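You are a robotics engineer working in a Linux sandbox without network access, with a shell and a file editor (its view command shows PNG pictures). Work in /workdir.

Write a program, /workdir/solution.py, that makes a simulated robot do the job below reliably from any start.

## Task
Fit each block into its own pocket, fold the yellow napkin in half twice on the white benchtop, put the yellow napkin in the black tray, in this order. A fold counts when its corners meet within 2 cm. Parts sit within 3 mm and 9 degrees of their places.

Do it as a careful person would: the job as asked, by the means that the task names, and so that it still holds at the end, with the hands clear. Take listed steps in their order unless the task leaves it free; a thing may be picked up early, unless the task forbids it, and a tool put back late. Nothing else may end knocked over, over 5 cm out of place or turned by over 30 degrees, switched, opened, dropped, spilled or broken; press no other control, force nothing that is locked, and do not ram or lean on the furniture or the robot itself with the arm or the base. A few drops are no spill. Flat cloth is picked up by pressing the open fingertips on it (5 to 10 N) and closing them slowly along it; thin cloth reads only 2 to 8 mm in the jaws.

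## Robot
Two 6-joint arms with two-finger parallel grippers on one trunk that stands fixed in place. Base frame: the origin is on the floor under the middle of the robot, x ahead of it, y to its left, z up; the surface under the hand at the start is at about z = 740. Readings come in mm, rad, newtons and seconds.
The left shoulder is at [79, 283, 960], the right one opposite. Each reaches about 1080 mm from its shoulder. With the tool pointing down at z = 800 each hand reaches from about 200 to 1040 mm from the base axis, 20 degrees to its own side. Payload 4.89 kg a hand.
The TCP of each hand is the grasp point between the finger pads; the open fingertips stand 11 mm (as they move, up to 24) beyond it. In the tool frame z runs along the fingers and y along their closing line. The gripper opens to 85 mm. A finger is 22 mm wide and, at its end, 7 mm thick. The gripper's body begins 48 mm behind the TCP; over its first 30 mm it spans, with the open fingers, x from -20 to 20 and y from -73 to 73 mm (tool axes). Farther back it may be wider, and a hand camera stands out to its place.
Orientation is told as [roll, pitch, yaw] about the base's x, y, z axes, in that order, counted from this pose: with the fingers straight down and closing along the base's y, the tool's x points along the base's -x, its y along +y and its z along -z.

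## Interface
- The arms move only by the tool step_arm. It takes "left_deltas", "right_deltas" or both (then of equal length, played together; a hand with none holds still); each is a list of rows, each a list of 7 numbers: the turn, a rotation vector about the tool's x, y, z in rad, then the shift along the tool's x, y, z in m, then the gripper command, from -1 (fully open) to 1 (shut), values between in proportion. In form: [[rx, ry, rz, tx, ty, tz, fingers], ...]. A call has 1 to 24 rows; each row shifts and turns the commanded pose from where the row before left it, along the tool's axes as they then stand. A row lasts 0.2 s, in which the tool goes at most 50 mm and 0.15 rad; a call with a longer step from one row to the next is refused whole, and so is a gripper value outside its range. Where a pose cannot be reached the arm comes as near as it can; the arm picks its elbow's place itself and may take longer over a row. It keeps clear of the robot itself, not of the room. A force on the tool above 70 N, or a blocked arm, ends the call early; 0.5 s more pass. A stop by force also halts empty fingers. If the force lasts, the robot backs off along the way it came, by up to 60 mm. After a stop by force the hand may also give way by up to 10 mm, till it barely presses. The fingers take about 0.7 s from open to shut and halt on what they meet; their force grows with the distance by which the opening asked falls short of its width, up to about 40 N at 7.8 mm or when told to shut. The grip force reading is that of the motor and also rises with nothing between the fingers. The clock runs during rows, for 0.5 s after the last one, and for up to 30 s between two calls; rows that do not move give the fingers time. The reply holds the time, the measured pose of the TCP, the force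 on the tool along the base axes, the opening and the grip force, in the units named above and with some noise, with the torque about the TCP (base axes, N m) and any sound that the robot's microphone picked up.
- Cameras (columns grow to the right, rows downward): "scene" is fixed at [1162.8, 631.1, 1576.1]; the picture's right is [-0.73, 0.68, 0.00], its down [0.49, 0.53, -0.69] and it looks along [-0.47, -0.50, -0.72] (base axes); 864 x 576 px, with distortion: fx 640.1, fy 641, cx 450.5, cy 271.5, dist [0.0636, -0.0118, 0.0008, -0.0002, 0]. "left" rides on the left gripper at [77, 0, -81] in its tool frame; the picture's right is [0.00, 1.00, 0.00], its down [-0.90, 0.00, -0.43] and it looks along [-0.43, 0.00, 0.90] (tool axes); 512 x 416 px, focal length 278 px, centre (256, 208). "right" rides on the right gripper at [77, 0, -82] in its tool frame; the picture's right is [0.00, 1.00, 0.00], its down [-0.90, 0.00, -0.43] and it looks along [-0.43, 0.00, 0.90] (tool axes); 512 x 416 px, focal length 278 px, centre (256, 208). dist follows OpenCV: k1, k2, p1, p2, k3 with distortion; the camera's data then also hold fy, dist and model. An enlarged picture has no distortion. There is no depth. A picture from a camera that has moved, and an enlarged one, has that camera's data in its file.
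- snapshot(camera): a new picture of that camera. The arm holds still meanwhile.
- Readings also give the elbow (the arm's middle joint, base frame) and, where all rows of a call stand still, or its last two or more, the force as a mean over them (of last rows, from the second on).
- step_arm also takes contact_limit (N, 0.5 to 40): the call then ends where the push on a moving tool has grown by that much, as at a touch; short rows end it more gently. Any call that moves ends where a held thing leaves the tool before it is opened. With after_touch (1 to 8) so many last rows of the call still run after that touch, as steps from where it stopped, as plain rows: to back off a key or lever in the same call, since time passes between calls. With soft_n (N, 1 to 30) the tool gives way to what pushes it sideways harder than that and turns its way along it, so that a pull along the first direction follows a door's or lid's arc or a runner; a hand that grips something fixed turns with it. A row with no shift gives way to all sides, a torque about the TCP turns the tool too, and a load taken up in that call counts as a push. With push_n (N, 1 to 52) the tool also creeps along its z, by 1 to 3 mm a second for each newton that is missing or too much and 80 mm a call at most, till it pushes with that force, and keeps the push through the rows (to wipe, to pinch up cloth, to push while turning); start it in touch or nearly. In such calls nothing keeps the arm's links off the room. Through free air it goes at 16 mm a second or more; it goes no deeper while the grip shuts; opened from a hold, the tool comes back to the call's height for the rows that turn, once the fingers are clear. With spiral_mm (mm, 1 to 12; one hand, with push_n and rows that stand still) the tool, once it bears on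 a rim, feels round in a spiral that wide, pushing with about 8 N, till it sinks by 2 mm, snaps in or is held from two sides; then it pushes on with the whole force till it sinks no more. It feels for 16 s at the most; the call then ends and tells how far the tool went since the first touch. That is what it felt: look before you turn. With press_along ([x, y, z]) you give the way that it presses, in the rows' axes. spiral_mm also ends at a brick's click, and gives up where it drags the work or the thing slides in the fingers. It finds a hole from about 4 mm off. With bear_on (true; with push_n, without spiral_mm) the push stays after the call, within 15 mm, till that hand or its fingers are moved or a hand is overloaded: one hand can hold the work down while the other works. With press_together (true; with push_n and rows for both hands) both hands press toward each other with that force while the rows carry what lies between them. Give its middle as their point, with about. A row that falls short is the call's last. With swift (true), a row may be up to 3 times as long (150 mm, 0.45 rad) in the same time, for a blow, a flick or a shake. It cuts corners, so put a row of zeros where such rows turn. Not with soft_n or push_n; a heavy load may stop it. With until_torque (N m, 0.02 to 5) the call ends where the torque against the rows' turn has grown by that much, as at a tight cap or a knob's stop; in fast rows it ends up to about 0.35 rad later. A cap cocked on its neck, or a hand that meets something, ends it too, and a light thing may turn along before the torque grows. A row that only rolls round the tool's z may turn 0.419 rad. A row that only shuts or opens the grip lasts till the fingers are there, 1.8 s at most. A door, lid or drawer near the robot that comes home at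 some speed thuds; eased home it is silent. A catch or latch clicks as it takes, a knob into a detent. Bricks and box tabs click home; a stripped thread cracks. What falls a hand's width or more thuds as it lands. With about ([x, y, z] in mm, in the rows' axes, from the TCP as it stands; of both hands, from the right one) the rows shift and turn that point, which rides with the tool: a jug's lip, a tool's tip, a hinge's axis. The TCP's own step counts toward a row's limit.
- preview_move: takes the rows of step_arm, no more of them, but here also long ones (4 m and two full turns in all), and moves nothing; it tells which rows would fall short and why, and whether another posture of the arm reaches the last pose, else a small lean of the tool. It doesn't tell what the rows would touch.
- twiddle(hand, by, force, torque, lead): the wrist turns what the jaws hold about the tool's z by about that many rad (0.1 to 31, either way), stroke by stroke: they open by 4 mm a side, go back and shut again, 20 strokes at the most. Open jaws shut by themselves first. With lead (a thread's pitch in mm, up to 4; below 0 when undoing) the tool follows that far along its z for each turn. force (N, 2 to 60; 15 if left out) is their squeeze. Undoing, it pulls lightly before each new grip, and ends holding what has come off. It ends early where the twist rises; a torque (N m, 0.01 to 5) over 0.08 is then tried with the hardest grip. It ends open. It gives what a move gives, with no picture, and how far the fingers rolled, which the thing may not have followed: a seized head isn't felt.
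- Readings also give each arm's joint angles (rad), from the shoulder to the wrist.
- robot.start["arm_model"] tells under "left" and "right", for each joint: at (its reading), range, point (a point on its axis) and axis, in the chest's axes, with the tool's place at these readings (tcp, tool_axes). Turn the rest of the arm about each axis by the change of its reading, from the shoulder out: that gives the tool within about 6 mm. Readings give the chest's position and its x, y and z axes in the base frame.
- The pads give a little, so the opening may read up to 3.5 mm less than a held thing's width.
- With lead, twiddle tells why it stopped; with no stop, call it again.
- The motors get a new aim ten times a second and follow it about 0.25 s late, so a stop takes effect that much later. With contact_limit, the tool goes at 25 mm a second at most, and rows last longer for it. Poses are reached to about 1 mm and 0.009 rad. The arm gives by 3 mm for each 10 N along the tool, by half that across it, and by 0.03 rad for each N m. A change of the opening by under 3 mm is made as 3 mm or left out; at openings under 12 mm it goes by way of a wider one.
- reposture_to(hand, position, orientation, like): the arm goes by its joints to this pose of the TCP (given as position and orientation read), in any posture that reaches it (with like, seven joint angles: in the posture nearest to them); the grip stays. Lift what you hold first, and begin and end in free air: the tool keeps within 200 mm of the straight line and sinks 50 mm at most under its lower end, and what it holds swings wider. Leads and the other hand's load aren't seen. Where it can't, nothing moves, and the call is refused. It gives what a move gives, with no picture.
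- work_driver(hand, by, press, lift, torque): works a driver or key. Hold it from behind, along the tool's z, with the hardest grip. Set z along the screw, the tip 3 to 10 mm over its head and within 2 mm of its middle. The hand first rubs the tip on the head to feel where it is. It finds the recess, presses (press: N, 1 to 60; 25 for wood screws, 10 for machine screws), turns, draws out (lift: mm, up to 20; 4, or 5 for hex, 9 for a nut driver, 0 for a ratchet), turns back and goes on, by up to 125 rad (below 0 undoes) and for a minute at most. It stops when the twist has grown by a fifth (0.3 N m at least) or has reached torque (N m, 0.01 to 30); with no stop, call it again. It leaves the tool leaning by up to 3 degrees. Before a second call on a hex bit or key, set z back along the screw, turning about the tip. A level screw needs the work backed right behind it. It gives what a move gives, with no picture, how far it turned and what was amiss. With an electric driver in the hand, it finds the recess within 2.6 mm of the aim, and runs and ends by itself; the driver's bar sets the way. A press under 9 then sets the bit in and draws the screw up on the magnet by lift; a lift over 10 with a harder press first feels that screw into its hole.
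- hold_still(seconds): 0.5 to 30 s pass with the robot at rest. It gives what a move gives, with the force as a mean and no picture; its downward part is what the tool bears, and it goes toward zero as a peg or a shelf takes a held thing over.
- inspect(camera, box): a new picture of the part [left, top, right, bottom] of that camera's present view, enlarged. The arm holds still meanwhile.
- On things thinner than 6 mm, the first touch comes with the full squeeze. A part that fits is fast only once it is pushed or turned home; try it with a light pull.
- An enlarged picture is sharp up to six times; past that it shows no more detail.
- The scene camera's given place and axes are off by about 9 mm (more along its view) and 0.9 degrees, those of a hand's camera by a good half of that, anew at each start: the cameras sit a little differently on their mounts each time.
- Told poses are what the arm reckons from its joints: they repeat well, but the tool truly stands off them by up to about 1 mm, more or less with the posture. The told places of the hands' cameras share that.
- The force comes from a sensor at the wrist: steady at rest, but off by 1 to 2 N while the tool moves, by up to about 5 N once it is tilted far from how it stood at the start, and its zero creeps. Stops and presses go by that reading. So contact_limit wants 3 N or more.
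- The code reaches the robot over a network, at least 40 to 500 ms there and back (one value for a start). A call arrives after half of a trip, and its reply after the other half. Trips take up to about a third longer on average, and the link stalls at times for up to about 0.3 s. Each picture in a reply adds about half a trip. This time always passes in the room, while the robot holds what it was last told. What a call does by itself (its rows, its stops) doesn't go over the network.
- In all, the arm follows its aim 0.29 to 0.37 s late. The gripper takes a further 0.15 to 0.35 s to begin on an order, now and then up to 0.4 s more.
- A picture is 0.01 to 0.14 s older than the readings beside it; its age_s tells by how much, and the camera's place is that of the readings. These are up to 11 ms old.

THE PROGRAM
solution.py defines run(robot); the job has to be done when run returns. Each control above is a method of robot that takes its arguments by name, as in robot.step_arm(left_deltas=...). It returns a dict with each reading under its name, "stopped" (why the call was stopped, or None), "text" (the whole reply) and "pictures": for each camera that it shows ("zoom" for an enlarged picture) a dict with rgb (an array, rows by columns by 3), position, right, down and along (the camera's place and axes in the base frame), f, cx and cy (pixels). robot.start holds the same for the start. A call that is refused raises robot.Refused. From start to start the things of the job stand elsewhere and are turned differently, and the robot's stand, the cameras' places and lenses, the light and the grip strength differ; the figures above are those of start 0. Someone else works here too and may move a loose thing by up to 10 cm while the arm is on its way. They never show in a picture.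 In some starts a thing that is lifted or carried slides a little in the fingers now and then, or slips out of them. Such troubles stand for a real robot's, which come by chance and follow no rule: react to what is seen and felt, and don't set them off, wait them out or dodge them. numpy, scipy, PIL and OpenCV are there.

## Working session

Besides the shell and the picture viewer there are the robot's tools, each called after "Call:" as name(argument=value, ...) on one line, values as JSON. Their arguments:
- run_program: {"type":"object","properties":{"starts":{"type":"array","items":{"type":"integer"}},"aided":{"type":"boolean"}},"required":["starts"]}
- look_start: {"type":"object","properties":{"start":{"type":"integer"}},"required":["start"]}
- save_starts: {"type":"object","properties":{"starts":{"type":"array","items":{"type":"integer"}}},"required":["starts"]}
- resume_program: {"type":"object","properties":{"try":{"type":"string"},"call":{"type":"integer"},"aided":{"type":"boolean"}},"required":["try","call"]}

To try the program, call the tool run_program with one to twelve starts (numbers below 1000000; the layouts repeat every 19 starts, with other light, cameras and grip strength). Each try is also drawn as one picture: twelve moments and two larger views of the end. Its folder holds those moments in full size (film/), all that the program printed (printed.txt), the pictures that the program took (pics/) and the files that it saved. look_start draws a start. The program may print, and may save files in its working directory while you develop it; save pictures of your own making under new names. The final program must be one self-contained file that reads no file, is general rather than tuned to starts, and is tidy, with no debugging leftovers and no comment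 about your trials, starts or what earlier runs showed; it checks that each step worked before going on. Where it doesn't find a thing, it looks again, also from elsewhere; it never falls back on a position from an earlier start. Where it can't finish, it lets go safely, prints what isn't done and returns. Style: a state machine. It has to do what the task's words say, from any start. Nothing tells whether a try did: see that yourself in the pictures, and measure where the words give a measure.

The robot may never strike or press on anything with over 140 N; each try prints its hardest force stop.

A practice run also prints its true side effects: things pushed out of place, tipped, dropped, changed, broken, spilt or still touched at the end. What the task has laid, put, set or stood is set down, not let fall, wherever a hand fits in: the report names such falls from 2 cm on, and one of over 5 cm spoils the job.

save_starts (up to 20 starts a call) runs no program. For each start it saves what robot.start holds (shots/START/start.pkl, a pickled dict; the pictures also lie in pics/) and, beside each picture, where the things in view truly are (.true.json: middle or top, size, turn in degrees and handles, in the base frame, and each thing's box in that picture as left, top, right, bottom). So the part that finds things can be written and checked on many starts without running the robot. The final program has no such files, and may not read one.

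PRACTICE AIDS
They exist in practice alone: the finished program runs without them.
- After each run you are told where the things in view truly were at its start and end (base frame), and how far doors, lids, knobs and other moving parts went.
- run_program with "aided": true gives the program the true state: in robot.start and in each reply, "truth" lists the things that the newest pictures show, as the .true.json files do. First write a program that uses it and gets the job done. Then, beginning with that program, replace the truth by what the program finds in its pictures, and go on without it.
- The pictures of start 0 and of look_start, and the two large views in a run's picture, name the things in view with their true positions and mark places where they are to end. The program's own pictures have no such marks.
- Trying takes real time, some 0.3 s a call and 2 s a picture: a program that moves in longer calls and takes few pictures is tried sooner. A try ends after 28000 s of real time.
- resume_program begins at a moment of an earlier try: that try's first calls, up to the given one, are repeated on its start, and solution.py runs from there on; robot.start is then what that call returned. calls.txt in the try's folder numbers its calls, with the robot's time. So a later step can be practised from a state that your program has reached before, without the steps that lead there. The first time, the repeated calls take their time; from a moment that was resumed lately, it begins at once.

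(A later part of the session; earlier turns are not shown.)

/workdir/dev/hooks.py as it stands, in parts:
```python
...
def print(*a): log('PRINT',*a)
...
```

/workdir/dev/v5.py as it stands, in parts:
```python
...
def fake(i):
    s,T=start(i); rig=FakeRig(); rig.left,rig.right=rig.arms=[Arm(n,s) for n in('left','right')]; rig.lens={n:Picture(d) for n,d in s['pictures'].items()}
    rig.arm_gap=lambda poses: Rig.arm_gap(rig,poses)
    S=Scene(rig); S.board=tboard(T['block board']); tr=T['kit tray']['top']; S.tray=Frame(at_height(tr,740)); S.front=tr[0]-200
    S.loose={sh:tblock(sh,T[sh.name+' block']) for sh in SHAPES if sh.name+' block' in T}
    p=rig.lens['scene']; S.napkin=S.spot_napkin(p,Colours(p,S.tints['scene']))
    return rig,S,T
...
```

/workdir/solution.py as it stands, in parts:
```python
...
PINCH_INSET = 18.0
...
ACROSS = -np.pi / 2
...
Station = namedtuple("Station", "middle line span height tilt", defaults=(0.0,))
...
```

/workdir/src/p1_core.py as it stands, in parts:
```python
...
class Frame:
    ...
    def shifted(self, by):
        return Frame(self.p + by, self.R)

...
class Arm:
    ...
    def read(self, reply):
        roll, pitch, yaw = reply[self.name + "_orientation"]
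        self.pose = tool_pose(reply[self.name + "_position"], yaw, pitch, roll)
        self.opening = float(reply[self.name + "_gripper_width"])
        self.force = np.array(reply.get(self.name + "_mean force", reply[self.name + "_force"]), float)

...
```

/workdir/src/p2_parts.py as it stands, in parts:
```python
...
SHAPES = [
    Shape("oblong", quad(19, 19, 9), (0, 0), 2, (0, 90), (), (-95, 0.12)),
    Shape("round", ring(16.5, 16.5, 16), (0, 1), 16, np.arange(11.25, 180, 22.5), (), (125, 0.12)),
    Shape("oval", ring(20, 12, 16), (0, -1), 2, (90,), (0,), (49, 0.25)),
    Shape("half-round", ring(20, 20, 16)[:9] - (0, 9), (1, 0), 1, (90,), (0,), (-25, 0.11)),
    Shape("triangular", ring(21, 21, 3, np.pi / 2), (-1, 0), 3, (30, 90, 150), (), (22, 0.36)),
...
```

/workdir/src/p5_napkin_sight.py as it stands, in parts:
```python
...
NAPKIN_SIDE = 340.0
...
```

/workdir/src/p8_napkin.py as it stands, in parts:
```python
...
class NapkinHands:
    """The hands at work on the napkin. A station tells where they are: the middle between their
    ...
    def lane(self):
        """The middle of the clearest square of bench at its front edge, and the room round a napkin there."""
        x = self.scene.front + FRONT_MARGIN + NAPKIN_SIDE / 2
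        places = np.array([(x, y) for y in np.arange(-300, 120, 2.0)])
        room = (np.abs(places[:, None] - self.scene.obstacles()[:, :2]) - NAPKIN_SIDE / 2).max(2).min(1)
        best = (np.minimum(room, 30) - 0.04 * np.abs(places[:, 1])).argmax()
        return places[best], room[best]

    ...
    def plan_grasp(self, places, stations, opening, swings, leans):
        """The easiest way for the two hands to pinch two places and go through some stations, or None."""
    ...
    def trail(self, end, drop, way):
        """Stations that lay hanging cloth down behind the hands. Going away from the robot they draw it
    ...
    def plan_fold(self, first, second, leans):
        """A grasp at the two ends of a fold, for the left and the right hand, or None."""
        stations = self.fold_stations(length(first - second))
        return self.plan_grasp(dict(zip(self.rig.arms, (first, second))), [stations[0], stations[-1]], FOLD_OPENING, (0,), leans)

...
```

```bash
cd /workdir && cat src/p9_job.py
```

```text
# ---------------------------------------------------------------- the job

class State(Enum):
    SURVEY = auto()
    FIND_BLOCKS = auto()
    CHOOSE_BLOCK = auto()
    TAKE_BLOCK = auto()
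    FIT_BLOCK = auto()
    STAGE_BLOCK = auto()
    LOOK_AT_NAPKIN = auto()
    MAKE_ROOM = auto()
    SPREAD = auto()
    FOLD_ONCE = auto()
    CHECK_HALF = auto()
    FOLD_TWICE = auto()
    CHECK_QUARTER = auto()
    STOW = auto()
    CHECK_TRAY = auto()
    DONE = auto()
    GIVE_UP = auto()


VISITS_ALLOWED = {State.SURVEY: 3, State.FIND_BLOCKS: 14, State.CHOOSE_BLOCK: 45, State.TAKE_BLOCK: 45,
                  State.FIT_BLOCK: 25, State.STAGE_BLOCK: 12, State.LOOK_AT_NAPKIN: 30, State.MAKE_ROOM: 3, State.SPREAD: 8,
                  State.FOLD_ONCE: 3, State.CHECK_HALF: 9, State.FOLD_TWICE: 3, State.CHECK_QUARTER: 9, State.STOW: 3, State.CHECK_TRAY: 5}
BLOCK_STATES = (State.FIND_BLOCKS, State.CHOOSE_BLOCK, State.TAKE_BLOCK, State.FIT_BLOCK, State.STAGE_BLOCK)


class Job:
    """The state machine. Each state's method gives the next state, or raises Trouble."""

    def __init__(self, robot):
        self.rig = Rig(robot)
        self.scene = Scene(self.rig)
        self.block_hand = BlockHand(self.rig, self.scene)
        self.napkin_hands = NapkinHands(self.rig, self.scene)
        self.random = np.random.default_rng(0)
        self.napkin_hint = self.sheet = self.pale_on_top = self.closed_corner = None
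        self.tray_shift = 0.0
        self.visits = dict.fromkeys(State, 0)

    def run(self, state=State.SURVEY):
        while state not in (State.DONE, State.GIVE_UP):
            self.visits[state] += 1
            if self.visits[state] > VISITS_ALLOWED[state]:
                state = State.GIVE_UP
                continue
            try:
                state = getattr(self, state.name.lower())()
            except Trouble as trouble:
                print(f"{state.name}: {trouble}")
                state = self.recover(state)
        print(state.name, len(self.scene.seated))

    def recover(self, state):
        self.free_hands()
        return State.FIND_BLOCKS if state in BLOCK_STATES else state if state is State.SURVEY else State.LOOK_AT_NAPKIN

    def free_hands(self):
        """Set down whatever is held, and lift the hands clear."""
        hand = self.block_hand
        try:
            if hand.hold is not None and hand.arm.opening > 8:
                hand.set_aside()
            hand.hold = None
            self.napkin_hands.put_down()
        except Trouble as trouble:
            print(f"letting go: {trouble}")

    def survey(self):
        scene = self.scene
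        self.rig.park(self.rig.right)
        scene.find_board()
        scene.calibrate()
        scene.find_front()
        scene.find_napkin()
        if scene.tray is None:
            scene.find_tray()
        return State.FIND_BLOCKS

    def find_blocks(self):
        scene = self.scene
        self.rig.left.order = FULL_OPENING
        scene.loose = {}
        scene.check_pockets()
        if len(scene.seated) == len(SHAPES):
            return State.LOOK_AT_NAPKIN
        scene.find_blocks()
        return State.CHOOSE_BLOCK

    def choose_block(self):
        if not self.scene.loose:
            return State.FIND_BLOCKS
        self.block_hand.plan()
        return State.TAKE_BLOCK

    def take_block(self):
        hand = self.block_hand
        if hand.take():
            return State.FIT_BLOCK if hand.for_pocket else State.STAGE_BLOCK
        self.scene.refind(hand.shape)
        return State.CHOOSE_BLOCK if hand.shape in self.scene.loose else State.FIND_BLOCKS

    def fit_block(self):
        hand = self.block_hand
        if not hand.fit():
            raise Trouble(f"the {hand.shape.name} block will not go into its pocket")
        return State.CHOOSE_BLOCK if hand.check_seated() else State.FIND_BLOCKS

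    def stage_block(self):
        self.block_hand.set_down(self.block_hand.grip.goal)
        return State.CHOOSE_BLOCK

    def see_napkin(self):
        self.rig.left.order = FULL_OPENING
        self.rig.park(self.rig.right)
        hint, self.napkin_hint = self.napkin_hint, None
        self.sheet = Sheet(self.scene.find_napkin(hint))
        return self.sheet

    def look_at_napkin(self):
        sheet = self.see_napkin()
        if self.napkin_hands.lane()[1] < 8 and not self.tray_shift:
            return State.MAKE_ROOM
        flat = sheet.measures(NAPKIN_SIDE - 6, NAPKIN_SIDE - 6, 14) and sheet.misfit < 9
        return State.FOLD_ONCE if flat and max(sheet.weave(side, 5).lacks.max() for side in (0, 1)) < 13 else State.SPREAD

    def make_room(self):
        self.tray_shift = -min(42.0, 2 * (16 - self.napkin_hands.lane()[1]))
        self.napkin_hands.shift_tray(self.tray_shift)
        return State.LOOK_AT_NAPKIN

    def spread(self):
        self.napkin_hint = self.napkin_hands.lane()[0]
        self.napkin_hands.spread(spreading_pairs(self.scene.napkin, self.scene.front, self.random, 4 + 2 * self.visits[State.SPREAD]))
        return State.LOOK_AT_NAPKIN

    def fold_once(self):
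        """The half that comes to lie below is made a little longer: the second fold is taken by that ledge."""
        sheet, hands, plans = self.sheet, self.napkin_hands, []
        for side in range(4):
            weave = sheet.weave(side, 5)
            first, second = sheet.fold_ends(weave, (NAPKIN_SIDE + LEDGE) / 2, 16)
            grasp = hands.plan_fold(first, second, (0.0, 0.2, 0.38))
            if grasp:
                plans.append((grasp.cost + 0.2 * abs(wrap(grasp.line - ACROSS)), grasp, not weave.pale_first))
        if not plans:
            return State.SPREAD
        _, grasp, self.pale_on_top = min(plans, key=lambda plan: plan[0])
        self.napkin_hint = hands.lane()[0] - (NAPKIN_SIDE / 4, 0)
        hands.fold(grasp)
        return State.CHECK_HALF

    def check_half(self):
        sheet = self.see_napkin()
        side = sheet.side_facing((-1, 0))
        self.ledges = -sheet.weave(side + 1, 5, self.pale_on_top, -24).lacks[:, 0]
        return State.FOLD_TWICE if sheet.measures(NAPKIN_SIDE - 3, (NAPKIN_SIDE + LEDGE) / 2, 16, side) else State.SPREAD

    def fold_twice(self):
        sheet, hands = self.sheet, self.napkin_hands
        side = sheet.side_facing((-1, 0))
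        ledge, crease = sheet.fold_ends(sheet.weave(side, 4, least=-14), NAPKIN_SIDE / 2, 14)
        plans = [(grasp, end) for ends, end in (((ledge, crease), -1), ((crease, ledge), 1))
                 if (grasp := hands.plan_fold(*ends, (0.3, 0.22, 0.38)))]
        if not plans:
            return State.SPREAD
        grasp, end = min(plans, key=lambda plan: plan[0].cost)
        self.closed_corner = np.array([1.0, end])
        self.napkin_hint = hands.lane()[0] - (NAPKIN_SIDE / 4, 0)
        hands.fold(grasp)
        return State.CHECK_QUARTER

    def check_quarter(self):
        sheet = self.see_napkin()
        return State.STOW if sheet.measures(NAPKIN_SIDE / 2 + 5, NAPKIN_SIDE / 2 + 5, 25) else State.SPREAD

    def stow(self):
        sheet, hands = self.sheet, self.napkin_hands
        if self.tray_shift:
            hands.shift_tray(-self.tray_shift)
            self.tray_shift = 0.0
            return State.CHECK_QUARTER
        k = int((sheet.corners @ self.closed_corner).argmax())
        inward = unit(sheet.corners[k - 2] - sheet.corners[k])
        self.rig.park(self.rig.left)
        self.napkin_hint = self.scene.tray.p[:2]
        hands.stow(sheet.cloth.rim(sheet.corners[k] + 60 * inward, -inward), inward)
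        return State.CHECK_TRAY

    def check_tray(self):
        self.see_napkin()
        return State.DONE


def run(robot):
    Job(robot).run()
```

```bash
cd /workdir && cat src/p5_napkin_sight.py src/p6_survey.py
```

```text
# ---------------------------------------------------------------- seeing the tray and the bench

TRAY_HALF = 120.0
TRAY_HEIGHT = 30.0
TRAY_FLOOR = 4.0
TRAY_OUTLINE = quad(TRAY_HALF, TRAY_HALF, TRAY_HALF)
TRAY_POINTS = np.vstack([at_height(np.linspace(a, b, 48), z) for z in (8, 19, TRAY_HEIGHT)
                         for a, b in zip(TRAY_OUTLINE, np.roll(TRAY_OUTLINE, -1, 0))])
TRAY = namedtuple("Solid", "corners")(np.vstack([at_height(TRAY_OUTLINE, TRAY_HEIGHT), at_height(grown(TRAY_OUTLINE, -4), 0)]))


def spot_tray(picture, colours):
    """The frame at the middle of the tray's underside, from a dark square in a lighter surround; None if
    there is none in view."""
    dark = colours.bright < 0.42 * np.percentile(colours.bright, 95)
    layer = WORKSPACE.draw(picture, np.where(dark, 1, -1), BENCH_Z + 0.7 * TRAY_HEIGHT)
    offsets = Plan((-216, -216), (217, 217), WORKSPACE.cell).places
    best = (1.4, None)
    for yaw in np.radians(np.arange(-45, 45, 3)):
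        out = np.abs(offsets @ turn(yaw)[:2, :2]).max(-1) - TRAY_HALF
        inner, outer = (out <= 0) & (out > -60), (out > 0) & (out < 28)
        score = cv2.filter2D(layer, -1, inner / inner.sum() - outer / outer.sum(), borderType=cv2.BORDER_CONSTANT)
        if score.max() > best[0]:
            best = (score.max(), Frame(at_height(WORKSPACE.places.reshape(-1, 2)[score.argmax()], BENCH_Z), turn(yaw)))
    return best[1]


def track_tray(picture, colours, last, hidden=None):
    """The tray's exact frame, from where it last stood or else from a search of the picture."""
    for guess in (last, spot_tray(picture, colours)):
        if guess is not None:
            fit = fit_block(picture, TRAY, guess, on_level(8, 0.05), (12, 8, 5, 3), hidden)
            if fit.support > 0.5 and fit.error < 1.5:
                return fit.frame
    return None


def bench_front(picture, colours):
    """The x at which the white benchtop begins; None if its front edge is not in view."""
    bright = WORKSPACE.draw(picture, colours.bright / np.percentile(colours.bright, 95))
    pale = (WORKSPACE.draw(picture, colours.bench()) > 0.5) & (bright > 0.45)
    first = pale.argmax(0)
    before = bright[np.maximum(first - 5, 0), np.arange(len(first))]
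    rows = first[(first > 5) & (before > 0) & (before < 0.3)]
    votes = np.convolve(np.bincount(rows, minlength=8), np.ones(7), "same")
    if votes.max() < 75:
        return None
    return float(WORKSPACE.low[0] + WORKSPACE.cell * (np.median(rows[np.abs(rows - votes.argmax()) <= 4]) - 0.5))


# ---------------------------------------------------------------- seeing the napkin

NAPKIN_SIDE = 340.0
NAPKIN_HUE = 46.0
PLAID_PITCH = 34.0
PLAID_STRIPE = 10.0
OUTLINE_STEP = 2.5

Hem = namedtuple("Hem", "points span cornered")


def yellowness(colours):
    """Saturation in the napkin's hue; shading leaves it alone."""
    off = np.abs((colours.hue - NAPKIN_HUE + 180) % 360 - 180)
    lit = np.clip(colours.bright / np.percentile(colours.bright, 95) * (1 + 2 * colours.saturation) * 8 - 2.4, 0, 1)
    return np.float32(colours.saturation * lit * np.clip((17 + 0.9 / (colours.saturation + 0.01) - off) / 5, 0, 1))


def signed_area(polygon):
    return float((left_of(polygon) * np.roll(polygon, -1, 0)).sum() / 2)


def resampled(loop, step):
    loop = np.vstack([loop, loop[:1]])
    run = np.r_[0, np.cumsum(length(np.diff(loop, axis=0)))]
    return np.column_stack([np.interp(np.arange(0, run[-1], step), run, c) for c in loop.T])


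def stretches(flags):
    """The index ranges in which a closed chain of flags is set."""
    shift = int(np.argmin(flags))
    labels, count = ndimage.label(np.roll(flags, -shift))
    return [np.flatnonzero(labels == k + 1) + shift for k in range(count)]


def see_cloth(picture, colours, plan, excluded):
    """The napkin in a picture, or None."""
    yellow = plan.draw(picture, yellowness(colours) * ~excluded, BENCH_Z + 2)
    near = cv2.dilate(yellow, disc(4 / plan.cell))
    mask = morph(yellow > np.maximum(0.05, 0.3 * near), cv2.MORPH_CLOSE, 10 / plan.cell)
    for part in blobs(morph(mask, cv2.MORPH_OPEN, 2 / plan.cell), 6000 / plan.cell ** 2):
        if np.percentile(yellow[part], 85) > 0.3:
            return Cloth(plan, yellow, ndimage.binary_fill_holes(part), plan.draw(picture, np.ones(excluded.shape), BENCH_Z + 2) > 0.5)
    return None


class Cloth:
    """The napkin as a picture shows it from above: its outline (anticlockwise), area and free hems."""

    def __init__(self, plan, yellow, mask, seen):
        self.plan, self.yellow, self.mask = plan, yellow, mask
        contour = max(cv2.findContours(np.uint8(mask), cv2.RETR_EXTERNAL, cv2.CHAIN_APPROX_NONE)[0], key=len)
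        loop = ndimage.gaussian_filter1d(plan.place(contour[:, 0]), 1.5, axis=0, mode="wrap")
        self.outline = resampled(loop if signed_area(loop) > 0 else loop[::-1], OUTLINE_STEP)
        self.area = signed_area(self.outline)
        self.middle = (self.outline.min(0) + self.outline.max(0)) / 2
        self.whole = bool(plan.read(plan.room(seen), self.outline).min() > 4 + plan.cell)
        self.depth = plan.room(mask)
        self.hems = self.find_hems()

    def bends(self, reach):
        """The angle by which the outline turns at each point, over so many points either way."""
        before = self.outline - np.roll(self.outline, reach, 0)
        after = np.roll(self.outline, -reach, 0) - self.outline
        return np.arctan2((left_of(before) * after).sum(1), (before * after).sum(1))

    def hem_scores(self):
        """How well the plaid inside each point of the outline matches that of a hem, for the hems that
        end in a yellow band and for those that end in a pale one."""
        reach = int(0.5 * PLAID_PITCH / OUTLINE_STEP)
        chain = np.stack([np.roll(self.outline, -k, 0) for k in range(-reach, reach + 1)], 1)
        tangent = unit(chain[:, -1] - chain[:, 0])
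        depths = np.arange(4.0, 46.0, 1.5)
        along = np.linspace(-0.5, 0.5, 12, endpoint=False) * PLAID_PITCH
        grid = (chain.mean(1)[:, None, None] + depths[:, None, None] * left_of(tangent)[:, None, None]
                + along[:, None] * tangent[:, None, None])
        profile = self.plan.read(self.yellow, grid).mean(2)
        inside = self.plan.read(self.mask, grid).mean((1, 2)) > 0.93
        swing = profile.std(1) / np.maximum(profile.mean(1), 0.05)
        profile = unit(profile - profile.mean(1, keepdims=True))
        scores = []
        for stripe_at in (PLAID_PITCH - PLAID_STRIPE / 2, PLAID_STRIPE / 2):
            each = []
            for shift in (-2.5, 0, 2.5):
                off = np.abs((depths - stripe_at - shift + PLAID_PITCH / 2) % PLAID_PITCH - PLAID_PITCH / 2)
                template = np.clip((off - PLAID_STRIPE / 2) / 5, -0.5, 0.5)
                each.append(profile @ unit(template - template.mean()))
            scores.append(np.max(each, 0) * inside * np.clip(swing / 0.22, 0, 1))
        return scores

    def find_hems(self):
        hems = []
        count = len(self.outline)
        for score in self.hem_scores():
            good = (ndimage.median_filter(score, 5, mode="wrap") > 0.75) & (np.abs(self.bends(7)) < 0.6)
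            for run in stretches(good):
                if len(run) * OUTLINE_STEP >= 25:
                    (first, starts), (last, ends) = self.hem_end(run[::-1]), self.hem_end(run)
                    points = self.outline[np.arange(first, last + 1) % count]
                    hems.append(Hem(points, OUTLINE_STEP * (len(points) - 1), (starts, ends)))
        return sorted(hems, key=lambda hem: -hem.span)

    def hem_end(self, run):
        """Follows a hem on for as long as it keeps straight; tells where it ends, and whether in a corner."""
        count, way = len(self.outline), int(np.sign(run[-1] - run[0]))
        last = self.outline[run[-min(len(run), 16):] % count]
        tangent = unit(last[-1] - last[0])
        inward = way * left_of(tangent)
        end = run[-1]
        while abs(end - run[-1]) < 14 and abs((self.outline[(end + way) % count] - last.mean(0)) @ inward) < 3.5:
            end += way
        onward = unit(self.outline[(end + 14 * way) % count] - self.outline[(end + 2 * way) % count])
        return end, bool(onward @ inward > 0.93)

    def rectangle(self):
        """The corners (anticlockwise) of the four-sided figure that runs along most of the outline."""
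        corners = cv2.boxPoints(cv2.minAreaRect(np.float32(self.outline))).astype(float)
        corners = corners if signed_area(corners) > 0 else corners[::-1]
        for tolerance in (25, 10, 5):
            lines = []
            for a, b in zip(corners, np.roll(corners, -1, 0)):
                along, off = (self.outline - a) @ unit(b - a), (self.outline - a) @ left_of(unit(b - a))
                near = (np.abs(off) < tolerance) & (along > 10) & (along < length(b - a) - 10)
                if near.sum() < 10:
                    return corners
                vx, vy, x, y = cv2.fitLine(np.float32(self.outline[near]), cv2.DIST_HUBER, 0, 0.01, 0.01).ravel()
                lines.append(np.cross((x, y, 1), (x + vx, y + vy, 1)))
            meets = np.cross(np.roll(lines, 1, 0), lines)
            corners = meets[:, :2] / meets[:, 2:]
        return corners

    def misfit(self, corners):
        """How far the outline strays from a figure at the worst, and how far it keeps from its corners."""
        return max(np.abs(outside_by(corners, self.outline)).max(), length(self.outline[:, None] - corners).min(0).max() / 1.4)

    def rim(self, point, way):
        """Where a ray from a point on the cloth leaves it."""
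        ray = point + np.arange(0, 1.5 * NAPKIN_SIDE, 0.5)[:, None] * way
        return ray[(self.plan.read(self.mask, ray) > 0.5).argmin()]

    def thread(self, point, way):
        """Places on a line from rim to rim, and the length of cloth up to each, counted from the middle of a pale stripe."""
        start = self.rim(point, -way)
        run = np.arange(0, max(length(self.rim(point, way) - start), 2.0))
        places = start + run[:, None] * way
        band = np.linspace(-0.5, 0.5, 12, endpoint=False)[:, None] * PLAID_PITCH * left_of(way)
        profile = self.plan.read(self.yellow, places[:, None] + band).mean(1)
        wave = (ndimage.uniform_filter1d(profile, int(PLAID_PITCH)) - profile) * np.exp(-2j * np.pi * run / PLAID_PITCH)
        phase = np.unwrap(np.angle(ndimage.gaussian_filter1d(wave, 16, mode="constant")))
        trusted = np.clip(run, min(45, run[-1] / 2), max(run[-1] - 45, run[-1] / 2))
        return places, run + PLAID_PITCH * np.interp(trusted, run, phase) / (2 * np.pi)


class Weave:
    """Parallel lines across the napkin's top layer, with the length of cloth from the hem at their
    start to each of their places, as the plaid tells it. Of two opposite hems one is pale. `lacks` is
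    the cloth that is missing at each line's start and end; below zero, a lower layer sticks out."""

    def __init__(self, cloth, points, way, pale_first, least):
        self.places, counts = zip(*(cloth.thread(point, way) for point in points))
        readings = []
        for pale in (True, False) if pale_first is None else (pale_first,):
            lengths = [count + (0.5 if pale else -0.5) * PLAID_STRIPE for count in counts]
            lengths = [own - PLAID_PITCH * np.floor((own[0] - least) / PLAID_PITCH) for own in lengths]
            lacks = np.array([(own[0], NAPKIN_SIDE - own[-1]) for own in lengths])
            readings.append(((np.minimum(lacks, 0) ** 2).sum() + np.abs(lacks).clip(0, 6).sum(), pale, lengths, lacks))
        _, self.pale_first, self.lengths, self.lacks = min(readings, key=lambda reading: reading[0])

    def place(self, line, cloth_length):
        return self.places[line][np.abs(self.lengths[line] - cloth_length).argmin()]


class Sheet:
    """The napkin as a four-sided figure; side k runs anticlockwise from corner k."""

    def __init__(self, cloth):
        self.cloth = cloth
        self.corners = cloth.rectangle()
        self.sides = np.roll(self.corners, -1, 0) - self.corners
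        self.misfit = cloth.misfit(self.corners)

    def way(self, side):
        return unit(self.sides[side % 4] - self.sides[(side + 2) % 4])

    def outward(self, side):
        return -left_of(self.way(side))

    def side_facing(self, direction):
        return max(range(4), key=lambda side: self.outward(side) @ direction)

    def measures(self, along, across, tolerance, side=0):
        """Whether the figure is a rectangle of this size."""
        sides = np.roll(self.sides, -side, 0)
        square = np.abs((unit(sides) * np.roll(unit(sides), 1, 0)).sum(1)).max() < 0.12
        return square and np.abs(length(sides) - (along, across) * 2).max() < tolerance

    def weave(self, side, lines, pale_first=None, least=-8):
        """Lines that run along a side, from near it to near the opposite one."""
        first, last = (self.corners[k % 4] + self.sides[k % 4] / 2 for k in (side, side + 2))
        inset = 24 * unit(last - first)
        return Weave(self.cloth, np.linspace(first + inset, last - inset, lines), self.way(side), pale_first, least)

    def fold_ends(self, weave, cloth_length, inset):
        """Places just inside the two ends of the line across a weave that has so much cloth before it."""
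        ends = [weave.place(line, cloth_length) for line in (0, -1)]
        out = unit(ends[0] - ends[1])
        return [self.cloth.rim(end, way) - inset * way for end, way in zip(ends, (out, -out))]
# ---------------------------------------------------------------- what is known of the bench

SIDEWAYS = -np.pi / 2


class Scene:
    """Where things stand, and the looking with the left hand's camera that finds it out."""

    def __init__(self, rig):
        self.rig, self.arm = rig, rig.left
        self.tints = {name: bench_tint(picture) for name, picture in rig.lens.items()}
        self.board = self.tray = self.front = self.napkin = None
        self.loose, self.seated = {}, set()

    def blocks(self, but=None):
        frames = {**self.loose, **{shape: shape.seat(self.board) for shape in self.seated}}
        return {shape: frame for shape, frame in frames.items() if shape is not but}

    def obstacles(self, but=None):
        """Points on the hard things that stand on the bench."""
        points = [frame.carry(BLOCK_POINTS[shape]) for shape, frame in self.blocks(but).items()]
        return np.vstack([self.board.carry(BOARD_POINTS), self.tray.carry(TRAY_POINTS), *points])

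    def napkin_points(self):
        return at_height(self.napkin.plan.places[::3, ::3][self.napkin.depth[::3, ::3] > 6], BENCH_Z + 22)

    def look(self, points=None):
        picture = self.rig.view(self.arm, points)
        return picture, Colours(picture, self.tints[self.arm.name])

    def look_from(self, pose, points=None):
        self.rig.travel(self.arm, self.arm.drawn_in(pose))
        return self.look(points)

    def hint(self, spot):
        picture = self.rig.overview()
        return spot(picture, Colours(picture, self.tints["scene"]))

    def search(self, thing, spot, hint, yaw=0.0):
        """Look for a thing near a hint, then all over the bench; gives what `spot` makes of it."""
        sides = (350, 100, 550, -150) if yaw == 0 else (-50, -250, 200, 450)
        places = [(x, y) for y in sides for x in (620, 850, 420)]
        if hint is not None:
            places = [hint[:2], hint[:2] - (60, 0)] + places
        for place in places:
            found = spot(*self.look_from(self.arm.facing(at_height(place, BENCH_Z), 400, yaw)))
            if found is not None:
                return found
        raise Trouble(f"{thing} is nowhere to be seen")

    # The fixed things

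    def find_board(self):
        def spot(picture, colours):
            for guess in (self.board, spot_board(picture, colours)):
                if guess is not None:
                    hiding = {shape: shape.seat(guess) for shape in self.seated}
                    fit = fit_board(picture, guess, hiding, freedoms((5, 5, 5), (0.01, 0.01, 0.06)), (6, 4, 2.5, 1.5, 1))
                    if fit.support > 0.4:
                        return Frame(at_height(fit.frame.p, BENCH_Z + BOARD_HEIGHT), turn(fit.frame.yaw))
            return None

        hint = self.board or self.hint(spot_board)
        self.board = self.search("the board", spot, hint and hint.p)

    def calibrate(self):
        """Find how the camera truly sits on the hand, from several views of the board."""
        arm, middle = self.arm, self.board.p
        azimuth = arm.posture(tool_pose(middle)).azimuth
        poses = [arm.facing(middle + (-170, y, 0), 330, 0.0) for y in (140, -110)]
        poses += [arm.facing(middle, distance, azimuth + swing)
                  for swing, distance in ((0, 260), (1.5, 170), (0, 170), (-1.5, 170))]
        sightings = []
        for pose in poses:
            picture, _ = self.look_from(pose, self.board.carry(BOARD_CORNERS * 1.25))
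            fit = fit_board(picture, self.board, {}, freedoms((8, 8, 8), (0.015, 0.015, 0.04)), (14, 9, 6, 4, 2.5, 1.5, 1))
            if fit.support > 0.45:
                sightings.append((picture, fit.matches))
        if len(sightings) < 5:
            raise Trouble("the board was not made out in enough views")
        fix, board, residue = camera_fix(sightings, self.board)
        if residue > 0.35:
            raise Trouble("the views of the board disagree")
        arm.fix, self.board = fix, board

    def find_front(self):
        hint = self.hint(bench_front)
        self.front = self.search("the bench's front edge", bench_front, hint and np.array([max(hint + 40, 380), 100]))

    def spot_tray(self, picture, colours):
        return track_tray(picture, colours, self.tray, morph(yellowness(colours) > 0.15, cv2.MORPH_DILATE, 4))

    def find_tray(self):
        hint = self.tray or self.hint(spot_tray)
        self.tray = self.search("the tray", self.spot_tray, hint and hint.p + (0, 170, 0), SIDEWAYS)

    # The blocks

    def hiding(self, picture, shape, frame):
        """Where other blocks stand in front of one."""
        distance = length(frame.p - picture.camera.p)
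        return blocks_mask(picture, {s: f for s, f in self.blocks(shape).items() if length(f.p - picture.camera.p) < distance})

    def shows_seated(self, picture, colours, shape):
        """Whether a picture shows a block down in its pocket. The pocket's floor has the block's colour too."""
        seat = shape.seat(self.board)
        hidden = self.hiding(picture, shape, seat)
        whole = picture.outline_mask(seat.carry(shape.corners))
        proud = whole & ~hidden & ~picture.hand & ~picture.outline_mask(self.board.carry(at_height(grown(shape.rim, 1.5), 0)))
        if proud.sum() <= 0.2 * whole.sum() or colours.of_block(shape, 36 * picture.scale_at(seat.p), 1)[proud].mean() < 0.35:
            return False
        fit = fit_block(picture, shape, seat, freedoms((1, 1, 4), (0.03, 0.03, 0.05)), (4, 2, 1), hidden, inner=True)
        return fit.support > 0.42 and length(fit.frame.p - seat.p) < 3.0 and fit.frame.lean < 0.09

    def check_pockets(self):
        """Look at the board from two sides to see which blocks sit in their pockets."""
        self.find_board()
        azimuth = self.arm.posture(tool_pose(self.board.p)).azimuth
        found = set()
        for swing in (0.0, 1.2, -1.2):
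            pose = self.arm.facing(self.board.p, 210, azimuth + swing)
            picture, colours = self.look_from(pose, self.board.carry(prism(BOARD_OUTLINE * 1.1, -BOARD_HEIGHT, 30)))
            fit = fit_board(picture, self.board, self.blocks())
            if fit.support > 0.4:
                self.board = fit.frame
            found |= {shape for shape in SHAPES if shape not in found and self.shows_seated(picture, colours, shape)}
            if swing and found >= self.seated or len(found) == len(SHAPES):
                break
        self.seated = found
        self.loose = {shape: frame for shape, frame in self.loose.items() if shape not in found}

    def find_blocks(self):
        """Find the blocks whose places are not known, looking from as many places as it takes."""
        wanted = [shape for shape in SHAPES if shape not in self.blocks()]
        near = [(self.front + x, y) for x in (70, 250) for y in (390, 130)]
        wider = [(self.front + x, y) for y in (600, -120, 260) for x in (40, 220, 400)]
        best = {}
        for count, place in enumerate(near + [self.board.p[:2] - (70, 0)] + wider):
            enough = 0.75 if count < 5 else 0.55
            wanted = [shape for shape in wanted if shape not in best or best[shape].support < enough]
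            if not wanted:
                break
            picture, colours = self.look_from(self.arm.facing(at_height(place, BENCH_Z), 270, 0.0))
            middle = picture.on_level(picture.size * (0.5, 0.4), BENCH_Z)
            for shape in wanted:
                fit = find_block(picture, colours, shape, self.board, middle, 380, self.blocks())
                if fit and (shape not in best or fit.support > best[shape].support):
                    best[shape] = fit
        self.loose.update({shape: fit.frame for shape, fit in best.items()})

    def track(self, shape, least):
        """Look closely at a loose block; gives its frame, or None if it is no longer where it was."""
        frame = self.loose[shape]
        picture, colours = self.look(frame.carry(shape.corners * 1.8))
        hidden = self.hiding(picture, shape, frame)
        fit = fit_block(picture, shape, frame, on_level(3, 0.1 * (shape.ways < 8)), (4, 2, 1), hidden)
        return fit.frame if fit.support * colour_share(picture, colours, shape, fit.frame, hidden) > least else None

    def refind(self, shape):
        """Look for a block round the place where it was; it counts as lost if it isn't there."""
        last = self.loose.pop(shape)
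        pose = self.arm.facing(at_height(last.p, BENCH_Z) - (30, 0, 0), 210, 0.0)
        fit = find_block(*self.look_from(pose), shape, self.board, last.p, 170, self.blocks())
        if fit and fit.support > 0.55:
            self.loose[shape] = fit.frame

    # The napkin

    def spot_napkin(self, picture, colours, plan=WORKSPACE):
        excluded = blocks_mask(picture, self.blocks()) | picture.outline_mask(self.board.carry(BOARD_CORNERS * 1.02))
        return see_cloth(picture, colours, plan, excluded)

    def find_napkin(self, hint=None):
        """See the whole napkin from above, and the tray too if it shows."""
        def spot(picture, colours):
            self.tray = self.spot_tray(picture, colours) or self.tray
            return self.spot_napkin(picture, colours)

        if hint is None:
            hint = getattr(self.napkin or self.hint(self.spot_napkin), "middle", None)
        rough = self.search("the napkin", spot, hint, SIDEWAYS)
        for distance, yaw, ahead in ((430, SIDEWAYS, 50), (500, SIDEWAYS, 90), (470, 0.0, 70), (520, -0.8, 70), (None, 0, 0)):
            if rough.whole:
                box = prism(rough.outline + 30 * unit(rough.outline - rough.middle), BENCH_Z, BENCH_Z + 30)
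                reach = np.ptp(rough.outline, axis=0) / 2 + 40
                cloth = self.spot_napkin(*self.look(box), Plan(rough.middle - reach, rough.middle + reach, 1.25))
                if cloth and cloth.whole:
                    self.napkin = cloth
                    return cloth
            if distance:
                target = at_height(rough.middle - ahead * towards(yaw), BENCH_Z)
                rough = spot(*self.look_from(self.arm.facing(target, distance, yaw))) or rough
        raise Trouble("part of the napkin stays hidden")
```

```bash
cd /workdir && cat dev/hooks.py dev/tail.py dev/resume.py dev/v5.py dev/sh.py dev/res.py dev/lg.sh
```

```text
# ---- dev hooks
import builtins as _b, traceback as _tbk, pickle as _pk, time as _time, os as _os
_LOG=open('log.txt','w'); _T0=_time.time(); _N=[0]; _TRUTH={}; _NOW=[0.0]
def log(*a):
    _b.print('[%d %.0fs/%.0f]'%(_N[0],_NOW[0],_time.time()-_T0),*[np.round(x,2).tolist() if isinstance(x,(np.ndarray,float,np.floating)) else x for x in a],file=_LOG,flush=True)
def _note(r):
    for t in r.get('truth',[]) or []: _TRUTH[t['name']]=t
_call=Rig.call
def _logged(self,control,**kw):
    _N[0]+=1
    r=_call(self,control,**kw); _note(r); _NOW[0]=r.get('t') or _NOW[0]
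    if control not in('snapshot','inspect'):
        arms=[a for a in self.arms if a.name+'_deltas' in kw]
        extra=[l for l in r['text'].split('\n') if not l.startswith(('t:','left_','right_','chest','left joints','right joints'))]
        log(' ',control,max([len(v) for k,v in kw.items() if k.endswith('deltas')]+[0]),{k:v for k,v in kw.items() if not k.endswith('deltas')} or '',
            *['%s p%s a%s f%s w%.1f'%(a.name[0],a.pose.p.tolist(),tool_angles(a.pose).round(3).tolist(),a.force.round(1).tolist(),a.opening) for a in arms],*[e[:200] for e in extra])
    else:
        name=list(r['pictures'])[0]; d=dict(r['pictures'][name]); 
        d['rgb']=cv2.imencode('.png',d['rgb'])[1]
        _os.makedirs('k',exist_ok=True)
        _pk.dump(dict(data=d,camera=kw['camera'],truth=r.get('truth'),reply={k:v for k,v in self.reply.items() if k not in('pictures','text','truth')},
                      fix={a.name:(a.fix.p,a.fix.R) for a in self.arms},mount={a.name:(a.mount.p,a.mount.R) for a in self.arms},tag=_TAG[0],tint=_SC[0].tints.get(kw['camera']) if _SC[0] else None),open('k/%03d.pkl'%_N[0],'wb'))
        log('  pic',kw['camera'],_TAG[0])
    return r
_TAG=['']
Rig.call=_logged
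_init=Rig.__init__
def _init2(self,robot):
    _init(self,robot); _note(robot.start); log('begin',_time.strftime('%H:%M:%S'))
Rig.__init__=_init2
def print(*a): log('PRINT',*a)
def _tb(sh):
    t=_TRUTH.get(sh.name+' block')
    if not t: return None
    R=turn(np.radians(t['yaw'])); c=(sh.section.max(0)+sh.section.min(0))/2
    return Frame(np.array(t['centre'])-R@at_height(c,0),R)
_SC=[None]
def _wrapstate(name):
    f=getattr(Job,name)
    def g(self):
        _SC[0]=self.scene; _TAG[0]=name; h=self.block_hand
        log('STATE',name,h.shape.name if h.shape and 'block' in name else '')
        r=f(self)
        if name=='choose_block' and r is State.TAKE_BLOCK: log('GRIP',h.shape.name,'pocket' if h.for_pocket else 'STAGE','w',h.grip.width,'cost',h.grip.cost,np.degrees(tool_angles(h.grip.hold)).round())
        if name=='find_blocks': log('FOUND',len(self.scene.seated),{s.name[:4]:(round(float(length(f.p-_tb(s).p)),1) if _tb(s) else '?') for s,f in self.scene.loose.items()})
        return r
    setattr(Job,name,g)
for _s in State:
    if hasattr(Job,_s.name.lower()): _wrapstate(_s.name.lower())
_ch=BlockHand.check_hold
def _ch2(self,p,c):
    e=self.held(); old=self.hold; _ch(self,p,c); t=_tb(self.shape)
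    log('HOLD',self.shape.name,'CHANGED' if self.hold is not old else 'kept','now-exp',self.held().p-e.p,np.degrees(rotvec_of(self.held().R@e.R.T)).round(),'true-exp',(t.p-e.p) if t else '',_TRUTH.get(self.shape.name+' block',{}).get('tilt'))
BlockHand.check_hold=_ch2
_tr=Scene.track
def _tr2(self,shape,least):
    f=self.loose[shape]; r=_tr(self,shape,least); t=_tb(shape)
    log('TRACK',shape.name,least,'LOST' if r is None else 'ok','true-last',(t.p-f.p) if t else '', 'true-seen',(t.p-r.p) if t and r else ''); return r
Scene.track=_tr2
def nap(): return _TRUTH['yellow napkin']
def own(): return np.array(nap()['own_corners'])
def lognap(tag):
    n=nap(); O=own(); log('NAP',tag,np.int32(O).tolist(),'open',n['lies_open'],'top',n['top_z'])
def gaps(tag):
    O=own(); D=length(O[:,None]-O); log('GAPS',tag,np.int32(D[np.triu_indices(4,1)]).tolist(),'MAX %.0f'%D.max())
_sn=Job.see_napkin
def _sn2(self):
    s=_sn(self); c=s.cloth; aided='yellow napkin' in _TRUTH
    if aided: lognap(_TAG[0])
    log('CLOTH area',c.area/340**2,'sides',np.int32(length(s.sides)),'misfit %.0f'%s.misfit,'hems',[(int(h.span),sum(h.cornered)) for h in c.hems[:4]])
    try:
        if c.area>0.85*340**2: log('LACKS',[np.int32(np.round(s.weave(k,5).lacks.T)).tolist() for k in (0,1)])
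        if _TAG[0]=='check_half':
            k=s.side_facing((-1,0)); log('LEDGES',self.pale_on_top,np.int32(np.round(s.weave(k+1,5,self.pale_on_top,-24).lacks.T*[[-1],[1]])).tolist(),'along',np.int32(np.round(s.weave(k,4,least=-14).lacks.T)).tolist())
    except Exception as e: log('ERR',repr(e))
    if _TAG[0].startswith('check'):
        if aided: gaps(_TAG[0])
        O=own()[:,:2] if aided else s.corners
        if _TAG[0]=='check_half': O=s.corners
        t=_TAG[0]; _TAG[0]='s_'+t; self.rig.overview(prism(np.vstack([s.corners+25,s.corners-25]),740,770)); _TAG[0]=t
    return s
Job.see_napkin=_sn2
def glance(H,tag):
    t=_TAG[0]; _TAG[0]=tag; P=np.array([tip_of(a)[:2] for a in H.holds]); z=max(tip_of(a)[2] for a in H.holds)
    H.rig.overview(prism(np.vstack([P+90,P-90]),740,z+20)); _TAG[0]=t
    if 'yellow napkin' in _TRUTH: lognap(tag)
_pi=NapkinHands.pinch
def _pi2(self,g):
    log('PINCH line %.2f cost %.2f'%(g.line-ACROSS,g.cost),*[(a.name[0],g.places[a].round().tolist(),np.round(h,2).tolist(),'corner at %.0f'%length(own()[:,:2]-g.places[a]).min() if 'yellow napkin' in _TRUTH else '') for a,h in g.holds.items()])
    try: _pi(self,g)
    finally: log('PINCHED',[a.opening for a in g.holds])
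    if g.opening==FOLD_OPENING:
        t=_TAG[0]; _TAG[0]='p_'+t
        for a in g.holds:
            p=tip_of(a); y=a.pose.R[:,1]; self.rig.view(a,np.array([p+50*y,p-50*y,p+UP*30,p-UP*20]))
        _TAG[0]=t
NapkinHands.pinch=_pi2
_ga=NapkinHands.gather
def _ga2(self,arm,*a):
    try: _ga(self,arm,*a)
    finally: log('GATHERED',arm.opening)
    t=_TAG[0]; _TAG[0]='p_'+t; p=tip_of(arm); y=arm.pose.R[:,1]; self.rig.view(arm,np.array([p+50*y,p-50*y,p+UP*30,p-UP*20])); _TAG[0]=t
NapkinHands.gather=_ga2
_ha=NapkinHands.hang
def _ha2(self,here,start):
    _ha(self,here,start)
    if _TAG[0]!='spread': glance(self,'h_'+_TAG[0])
NapkinHands.hang=_ha2
_dt=NapkinHands.draw_taut
def _dt2(self,s):
    r=_dt(self,s); log('TAUT',r); return r
NapkinHands.draw_taut=_dt2
_run=run
def run(robot):
    try: _run(robot)
    except Exception as e:
        log('CRASH',_tbk.format_exc()); _b.print('CRASH',repr(e)[:80])
_D={'model': {'left': {'at': [0.05637, 0.22811, 0.0, 1.54165, 1.77064, 1.57045, 0.0562], 'range': [[-2.96706, 2.96706], [-1.65806, 1.95477], [0.0, 0.0], [0.03491, 2.86234], [-1.15192, 4.76475], [-2.96706, 2.96706], [-3.05433, 3.05433]], 'point': [[60.0, 420.0, 0.0], [52.2, 282.2, 0.0], [52.2, 282.2, 0.0], [155.5, 407.6, 414.0], [539.2, 386.0, 336.5], [532.1, 259.2, 336.5], [632.0, 253.5, 236.6]], 'axis': [[0.0, 0.0, -1.0], [0.0563, 0.9984, 0.0], [0.0, 0.0, 0.0], [0.0563, 0.9984, 0.0], [-0.0563, -0.9984, 0.0], [0.9984, -0.0563, 0.0009], [-0.0008, 0.0003, 1.0]], 'slides': [False, False, False, False, False, False, False], 'tcp': [632.1, 253.5, 94.6], 'tool_axes': [[-1.0, 0.0001, -0.0008], [0.0001, 1.0, -0.0003], [0.0008, -0.0003, -1.0]]}, 'right': {'at': [-0.09495, 0.24051, 0.0, 1.71391, 1.95512, 1.57097, -0.09477], 'range': [[-2.96706, 2.96706], [-1.65806, 1.95477], [0.0, 0.0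], [0.03491, 2.86234], [-1.15192, 4.76475], [-2.96706, 2.96706], [-3.05433, 3.05433]], 'point': [[60.0, -420.0, 0.0], [73.1, -282.6, 0.0], [73.1, -282.6, 0.0], [161.4, -422.6, 412.8], [523.3, -457.1, 266.0], [535.3, -330.7, 266.0], [635.0, -340.2, 166.1]], 'axis': [[0.0, 0.0, 1.0], [0.0948, 0.9955, 0.0], [0.0, 0.0, 0.0], [0.0948, 0.9955, 0.0], [-0.0948, -0.9955, 0.0], [-0.9955, 0.0948, -0.0006], [0.0006, -0.0002, -1.0]], 'slides': [False, False, False, False, False, False, False], 'tcp': [635.0, -340.2, 24.1], 'tool_axes': [[-1.0, 0.0001, -0.0006], [0.0001, 1.0, -0.0002], [0.0006, -0.0002, -1.0]]}}, 'chest': [0.1, 0.1, 960.1], 'fix': [[-3.3265528304944127, -0.7284228611250457, -0.35675427953181627], [[0.999994875993356, 0.00038769098928279105, 0.0031776851211895276], [-0.0003715248396605019, 0.9999869951134364, -0.0050864106493441735], [-0.0031796157513315363, 0.0050852039975870685, 0.9999820152102621]]], 'tints': {'scene': [1.0186335403726707, 1.0272108843537415, 0.9540000000000001], 'left': [1.0870445344129556, 1.008298755186722, 0.9054054054054054]}, 'board': [955.0, 77.0, 40.0], 'tray': [770.0, -485.0]}
def resumed(robot):
    _pk.dump(_D,open('shim.pkl','wb'))
    class P:
        Refused=robot.Refused
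        def __getattr__(s,n): return getattr(robot,n)
    p=P(); r=dict(robot.hold_still(seconds=0.5)); pics={}
    for c in ('left','right','scene'):
        q=robot.snapshot(camera=c); pics[c]=q['pictures'][c]; _note(q)
    r.update(arm_model=_D['model'],pictures=pics); r['chest position']=_D['chest']; p.start=r
    job=Job(p); S=job.scene; job.rig.left.fix=Frame(*_D['fix']); S.tints.update({k:np.array(v) for k,v in _D['tints'].items()})
    S.board=Frame([*_D['board'][:2],760],turn(np.radians(_D['board'][2]))); S.tray=Frame([*_D['tray'],740]); S.front=_D['tray'][0]-197; S.seated=set(SHAPES)
    _SC[0]=S; return job
def run(robot):
    resumed(robot).run(State.LOOK_AT_NAPKIN)
exec(open('dev/common.py').read())
class FakeRig: pass
def fake(i):
    s,T=start(i); rig=FakeRig(); rig.left,rig.right=rig.arms=[Arm(n,s) for n in('left','right')]; rig.lens={n:Picture(d) for n,d in s['pictures'].items()}
    rig.arm_gap=lambda poses: Rig.arm_gap(rig,poses)
    S=Scene(rig); S.board=tboard(T['block board']); tr=T['kit tray']['top']; S.tray=Frame(at_height(tr,740)); S.front=tr[0]-200
    S.loose={sh:tblock(sh,T[sh.name+' block']) for sh in SHAPES if sh.name+' block' in T}
    p=rig.lens['scene']; S.napkin=S.spot_napkin(p,Colours(p,S.tints['scene']))
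    return rig,S,T
if __name__=='__main__':
  for i in range(19):
    rig,S,T=fake(i); H=BlockHand(rig,S); out=[]; t=time.time()
    while S.loose:
        try: H.plan()
        except Trouble as e: out.append('FAIL '+str([s.name for s in S.loose])); break
        out.append(f"{H.shape.name[:4]}{'' if H.for_pocket else '*'} {H.grip.cost:.0f}")
        if H.for_pocket: del S.loose[H.shape]; S.seated.add(H.shape)
        else: S.loose[H.shape]=H.grip.goal
        if len(out)>14: break
    print(i,'%.1fs'%(time.time()-t),' '.join(out))
  rig,S,T=fake(3); H=BlockHand(rig,S); rng=np.random.default_rng(0)
  for sh in SHAPES:
    out=[]; t=time.time(); S.loose={}
    for rest in sh.rests()[1:]:
        o=''
        for yaw in range(0,180,30):
            f=Frame([600,300,740],turn(np.radians(yaw)))@rest; g=H.staging_grip(sh,f); o+='+' if g else '-'
        out.append(o)
    print(sh.name,out,'%.1fs'%(time.time()-t))
import sys,pickle,glob,numpy as np,cv2
# sh.py cols width run[,run..] sel[,sel..]   sel = number or tag prefix ; run = 005_10
cols,w=int(sys.argv[1]),int(sys.argv[2]); ims=[]
for r in sys.argv[3].split(','):
    a,b=r.split('_'); d=f'runs/{int(a):03d}_start{b}'
    for f in sorted(glob.glob(d+'/k/*.pkl')):
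        k=pickle.load(open(f,'rb')); n=int(f.split('/')[-1][:-4])
        if any((s.isdigit() and int(s)==n) or (not s.isdigit() and k['tag'].startswith(s)) or s=='all' for s in sys.argv[4].split(',')):
            im=cv2.imdecode(k['data']['rgb'],1)[...,::-1].copy()
            im=np.uint8(np.clip(im*(225/max(40,np.percentile(im,99))),0,255))
            dd=k['data']; R=np.column_stack([dd['right'],dd['down'],dd['along']])
            for t in k['truth'] or []:
                if 'own_corners' in t and len(sys.argv)<6:
                    for i,c in enumerate(t['own_corners']):
                        q=(np.array(c)-dd['position'])@R
                        if q[2]>10:
                            p=(int(dd['cx']+dd['f']*q[0]/q[2]),int(dd['cy']+dd['f']*q[1]/q[2]))
                            cv2.circle(im,p,4,(0,0,255),1); cv2.putText(im,str(i),(p[0]+4,p[1]-4),0,.5,(0,0,255),1)
            im=cv2.resize(im,(w,int(w*416/512)),interpolation=cv2.INTER_AREA)
            cv2.putText(im,f"{b} {n} {k['tag']}",(4,14),0,.45,(0,255,0),1); ims.append(im)
while len(ims)%cols: ims.append(ims[0]*0)
cv2.imwrite('v/a.png',np.vstack([np.hstack(ims[i:i+cols]) for i in range(0,len(ims),cols)]))
# res.py run start call STATE -> dev/resume.py (shim for resume_program)
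exec(open('dev/common.py').read())
run,st,call,state=int(sys.argv[1]),int(sys.argv[2]),int(sys.argv[3]),sys.argv[4]
d=f'runs/{run:03d}_start{st}'; T={}; tints={}
if os.path.exists(d+'/shim.pkl'): D=pickle.load(open(d+'/shim.pkl','rb'))
else:
    for f in sorted(glob.glob(d+'/k/*.pkl')):
        if int(f.split('/')[-1][:-4])>call: break
        k=pickle.load(open(f,'rb')); T.update({t['name']:t for t in k['truth'] or []})
        if k.get('tint') is not None: tints[k['camera']]=k['tint'].tolist()
    s=start(st%19)[0]; T={**start(st%19)[1],**T}
    D=dict(model=s['arm_model'],chest=s['chest position'],fix=[x.tolist() for x in k['fix']['left']],tints=tints,board=[*T['block board']['centre'][:2],T['block board']['yaw']],tray=T['kit tray']['top'][:2])
open('dev/resume.py','w').write(f'''_D={D!r}
def resumed(robot):
    _pk.dump(_D,open('shim.pkl','wb'))
    class P:
        Refused=robot.Refused
        def __getattr__(s,n): return getattr(robot,n)
    p=P(); r=dict(robot.hold_still(seconds=0.5)); pics={{}}
    for c in ('left','right','scene'):
        q=robot.snapshot(camera=c); pics[c]=q['pictures'][c]; _note(q)
    r.update(arm_model=_D['model'],pictures=pics); r['chest position']=_D['chest']; p.start=r
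    job=Job(p); S=job.scene; job.rig.left.fix=Frame(*_D['fix']); S.tints.update({{k:np.array(v) for k,v in _D['tints'].items()}})
    S.board=Frame([*_D['board'][:2],760],turn(np.radians(_D['board'][2]))); S.tray=Frame([*_D['tray'],740]); S.front=_D['tray'][0]-197; S.seated=set(SHAPES)
    _SC[0]=S; return job
def run(robot):
    resumed(robot).run(State.{state})
''')
#!/bin/bash
# lg.sh run pattern [width]
for d in runs/$(printf %03d $1)_start*; do echo "== ${d##*_}"; grep -E "$2" $d/log.txt | cut -c1-${3:-170}; done
```

```bash
cd /workdir && cat dev/common.py && cat > dev/z1.py <<'EOF'
src=open('dev/v5.py').read().split("if __name__")[0]
exec(src)
for i in range(19):
    rig,S,T=fake(i); S.front=S.tray.p[0]-196; S.seated=set(SHAPES); S.loose={}
    H=NapkinHands(rig,S); t=time.time(); lane,room=H.lane()
    if room<8:
        S.tray=S.tray.shifted((0,-min(42,2*(16-room)),0)); lane,room2=H.lane()
    else: room2=room
    out=[]
    for way in (AWAY,TOWARD):
        widest, drop = NAPKIN_SIDE - 2 * PINCH_INSET, NAPKIN_SIDE - HEM_INSET
        end = Station(lane + (way * (NAPKIN_SIDE / 2 - HEM_INSET - 17), 0), ACROSS, widest, 8)
        st=H.trail(end,drop,way)
        places={rig.left:lane+(way*140,150),rig.right:lane+(way*140,-150)}
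        g=H.plan_grasp(places,[st[0]._replace(span=170),end._replace(span=170),end],SPREAD_OPENING,(0,0.4,-0.4),ANY_LEAN)
        out.append('%s %s'%(way,g and (round(g.cost,2),[np.round(h,2).tolist() for h in g.holds.values()])))
    g=H.plan_fold(lane+(0,154),lane+(0,-154),(0,.2,.38)); out.append('f1 %s'%(g and round(g.cost,2)))
    c=np.array([S.front+FRONT_MARGIN+12+85,lane[1]])
    for ends in ((c+(-72,0),c+(72,0)),(c+(72,0),c+(-72,0))):
        g=H.plan_fold(*ends,(0.3,0.22,0.38)); out.append('f2 %s'%(g and (round(g.cost,2),[np.round(h,2).tolist() for h in g.holds.values()])))
    print(i,'front',round(S.front),'lane',lane.round(),round(room),round(room2),*out,'%.1fs'%(time.time()-t))
EOF
python3 dev/z1.py
```

```text
import json,pickle,glob,sys,os,time
for _f in sorted(glob.glob('/workdir/src/p*.py')): exec(compile(open(_f).read(),_f,'exec'))
def start(i):
    T={}
    for c in ['left','right','scene']:
        for t in json.load(open(f'/workdir/shots/{i}/pics/000_{c}.true.json'))['things']: T[t['name']]=t
    return pickle.load(open(f'/workdir/shots/{i}/start.pkl','rb')),T
def tblock(sh,t):
    R=turn(np.radians(t['yaw'])); c=(sh.section.max(0)+sh.section.min(0))/2
    return Frame(np.array(t['centre'])-R@at_height(c,0),R)
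def tboard(t): return Frame(at_height(t['centre'],760),turn(np.radians(t['yaw'])))
_S0=start(0)[0]
def kpic(f,fix=None):
    k=pickle.load(open(f,'rb')); d=k['data']; d['rgb']=cv2.imdecode(d['rgb'],1); k['T']={t['name']:t for t in k['truth'] or []}
    if k['camera']=='scene': return Picture(d),k
    arm=Arm(k['camera'],_S0); arm.read(k['reply']); arm.mount=Frame(*k['mount'][arm.name]); arm.fix=fix or Frame(*k['fix'][arm.name])
    p=Picture(d,arm.fix); p.tool=p.told@arm.mount.inverse(); p.hand=arm.hand_mask(p); k['arm']=arm
    return p,k
def sheet(ims,cols,out='/workdir/v/a.png',w=512):
    h=int(w*ims[0].shape[0]/ims[0].shape[1])
    ims=[cv2.resize(np.ascontiguousarray(i[...,::-1]),(w,h),interpolation=cv2.INTER_AREA) for i in ims]
    while len(ims)%cols: ims.append(ims[0]*0)
    cv2.imwrite(out,np.vstack([np.hstack(ims[i:i+cols]) for i in range(0,len(ims),cols)]))
def text(im,s,y=16): cv2.putText(im,s,(4,y),0,.5,(0,255,0),1); return imTraceback (most recent call last):
  File "/workdir/dev/z1.py", line 20, in <module>
    g=H.plan_fold(*ends,(0.3,0.22,0.38)); out.append('f2 %s'%(g and (round(g.cost,2),[np.round(h,2).tolist() for h in g.holds.values()])))
                                                     ~~~~~~~^^~~~~~~~~~~~~~~~~~~~~~~~~~~~~~~~~~~~~~~~~~~~~~~~~~~~~~~~~~~~~~~~~~~~~~~~~~~~
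TypeError: not all arguments converted during string formatting
```

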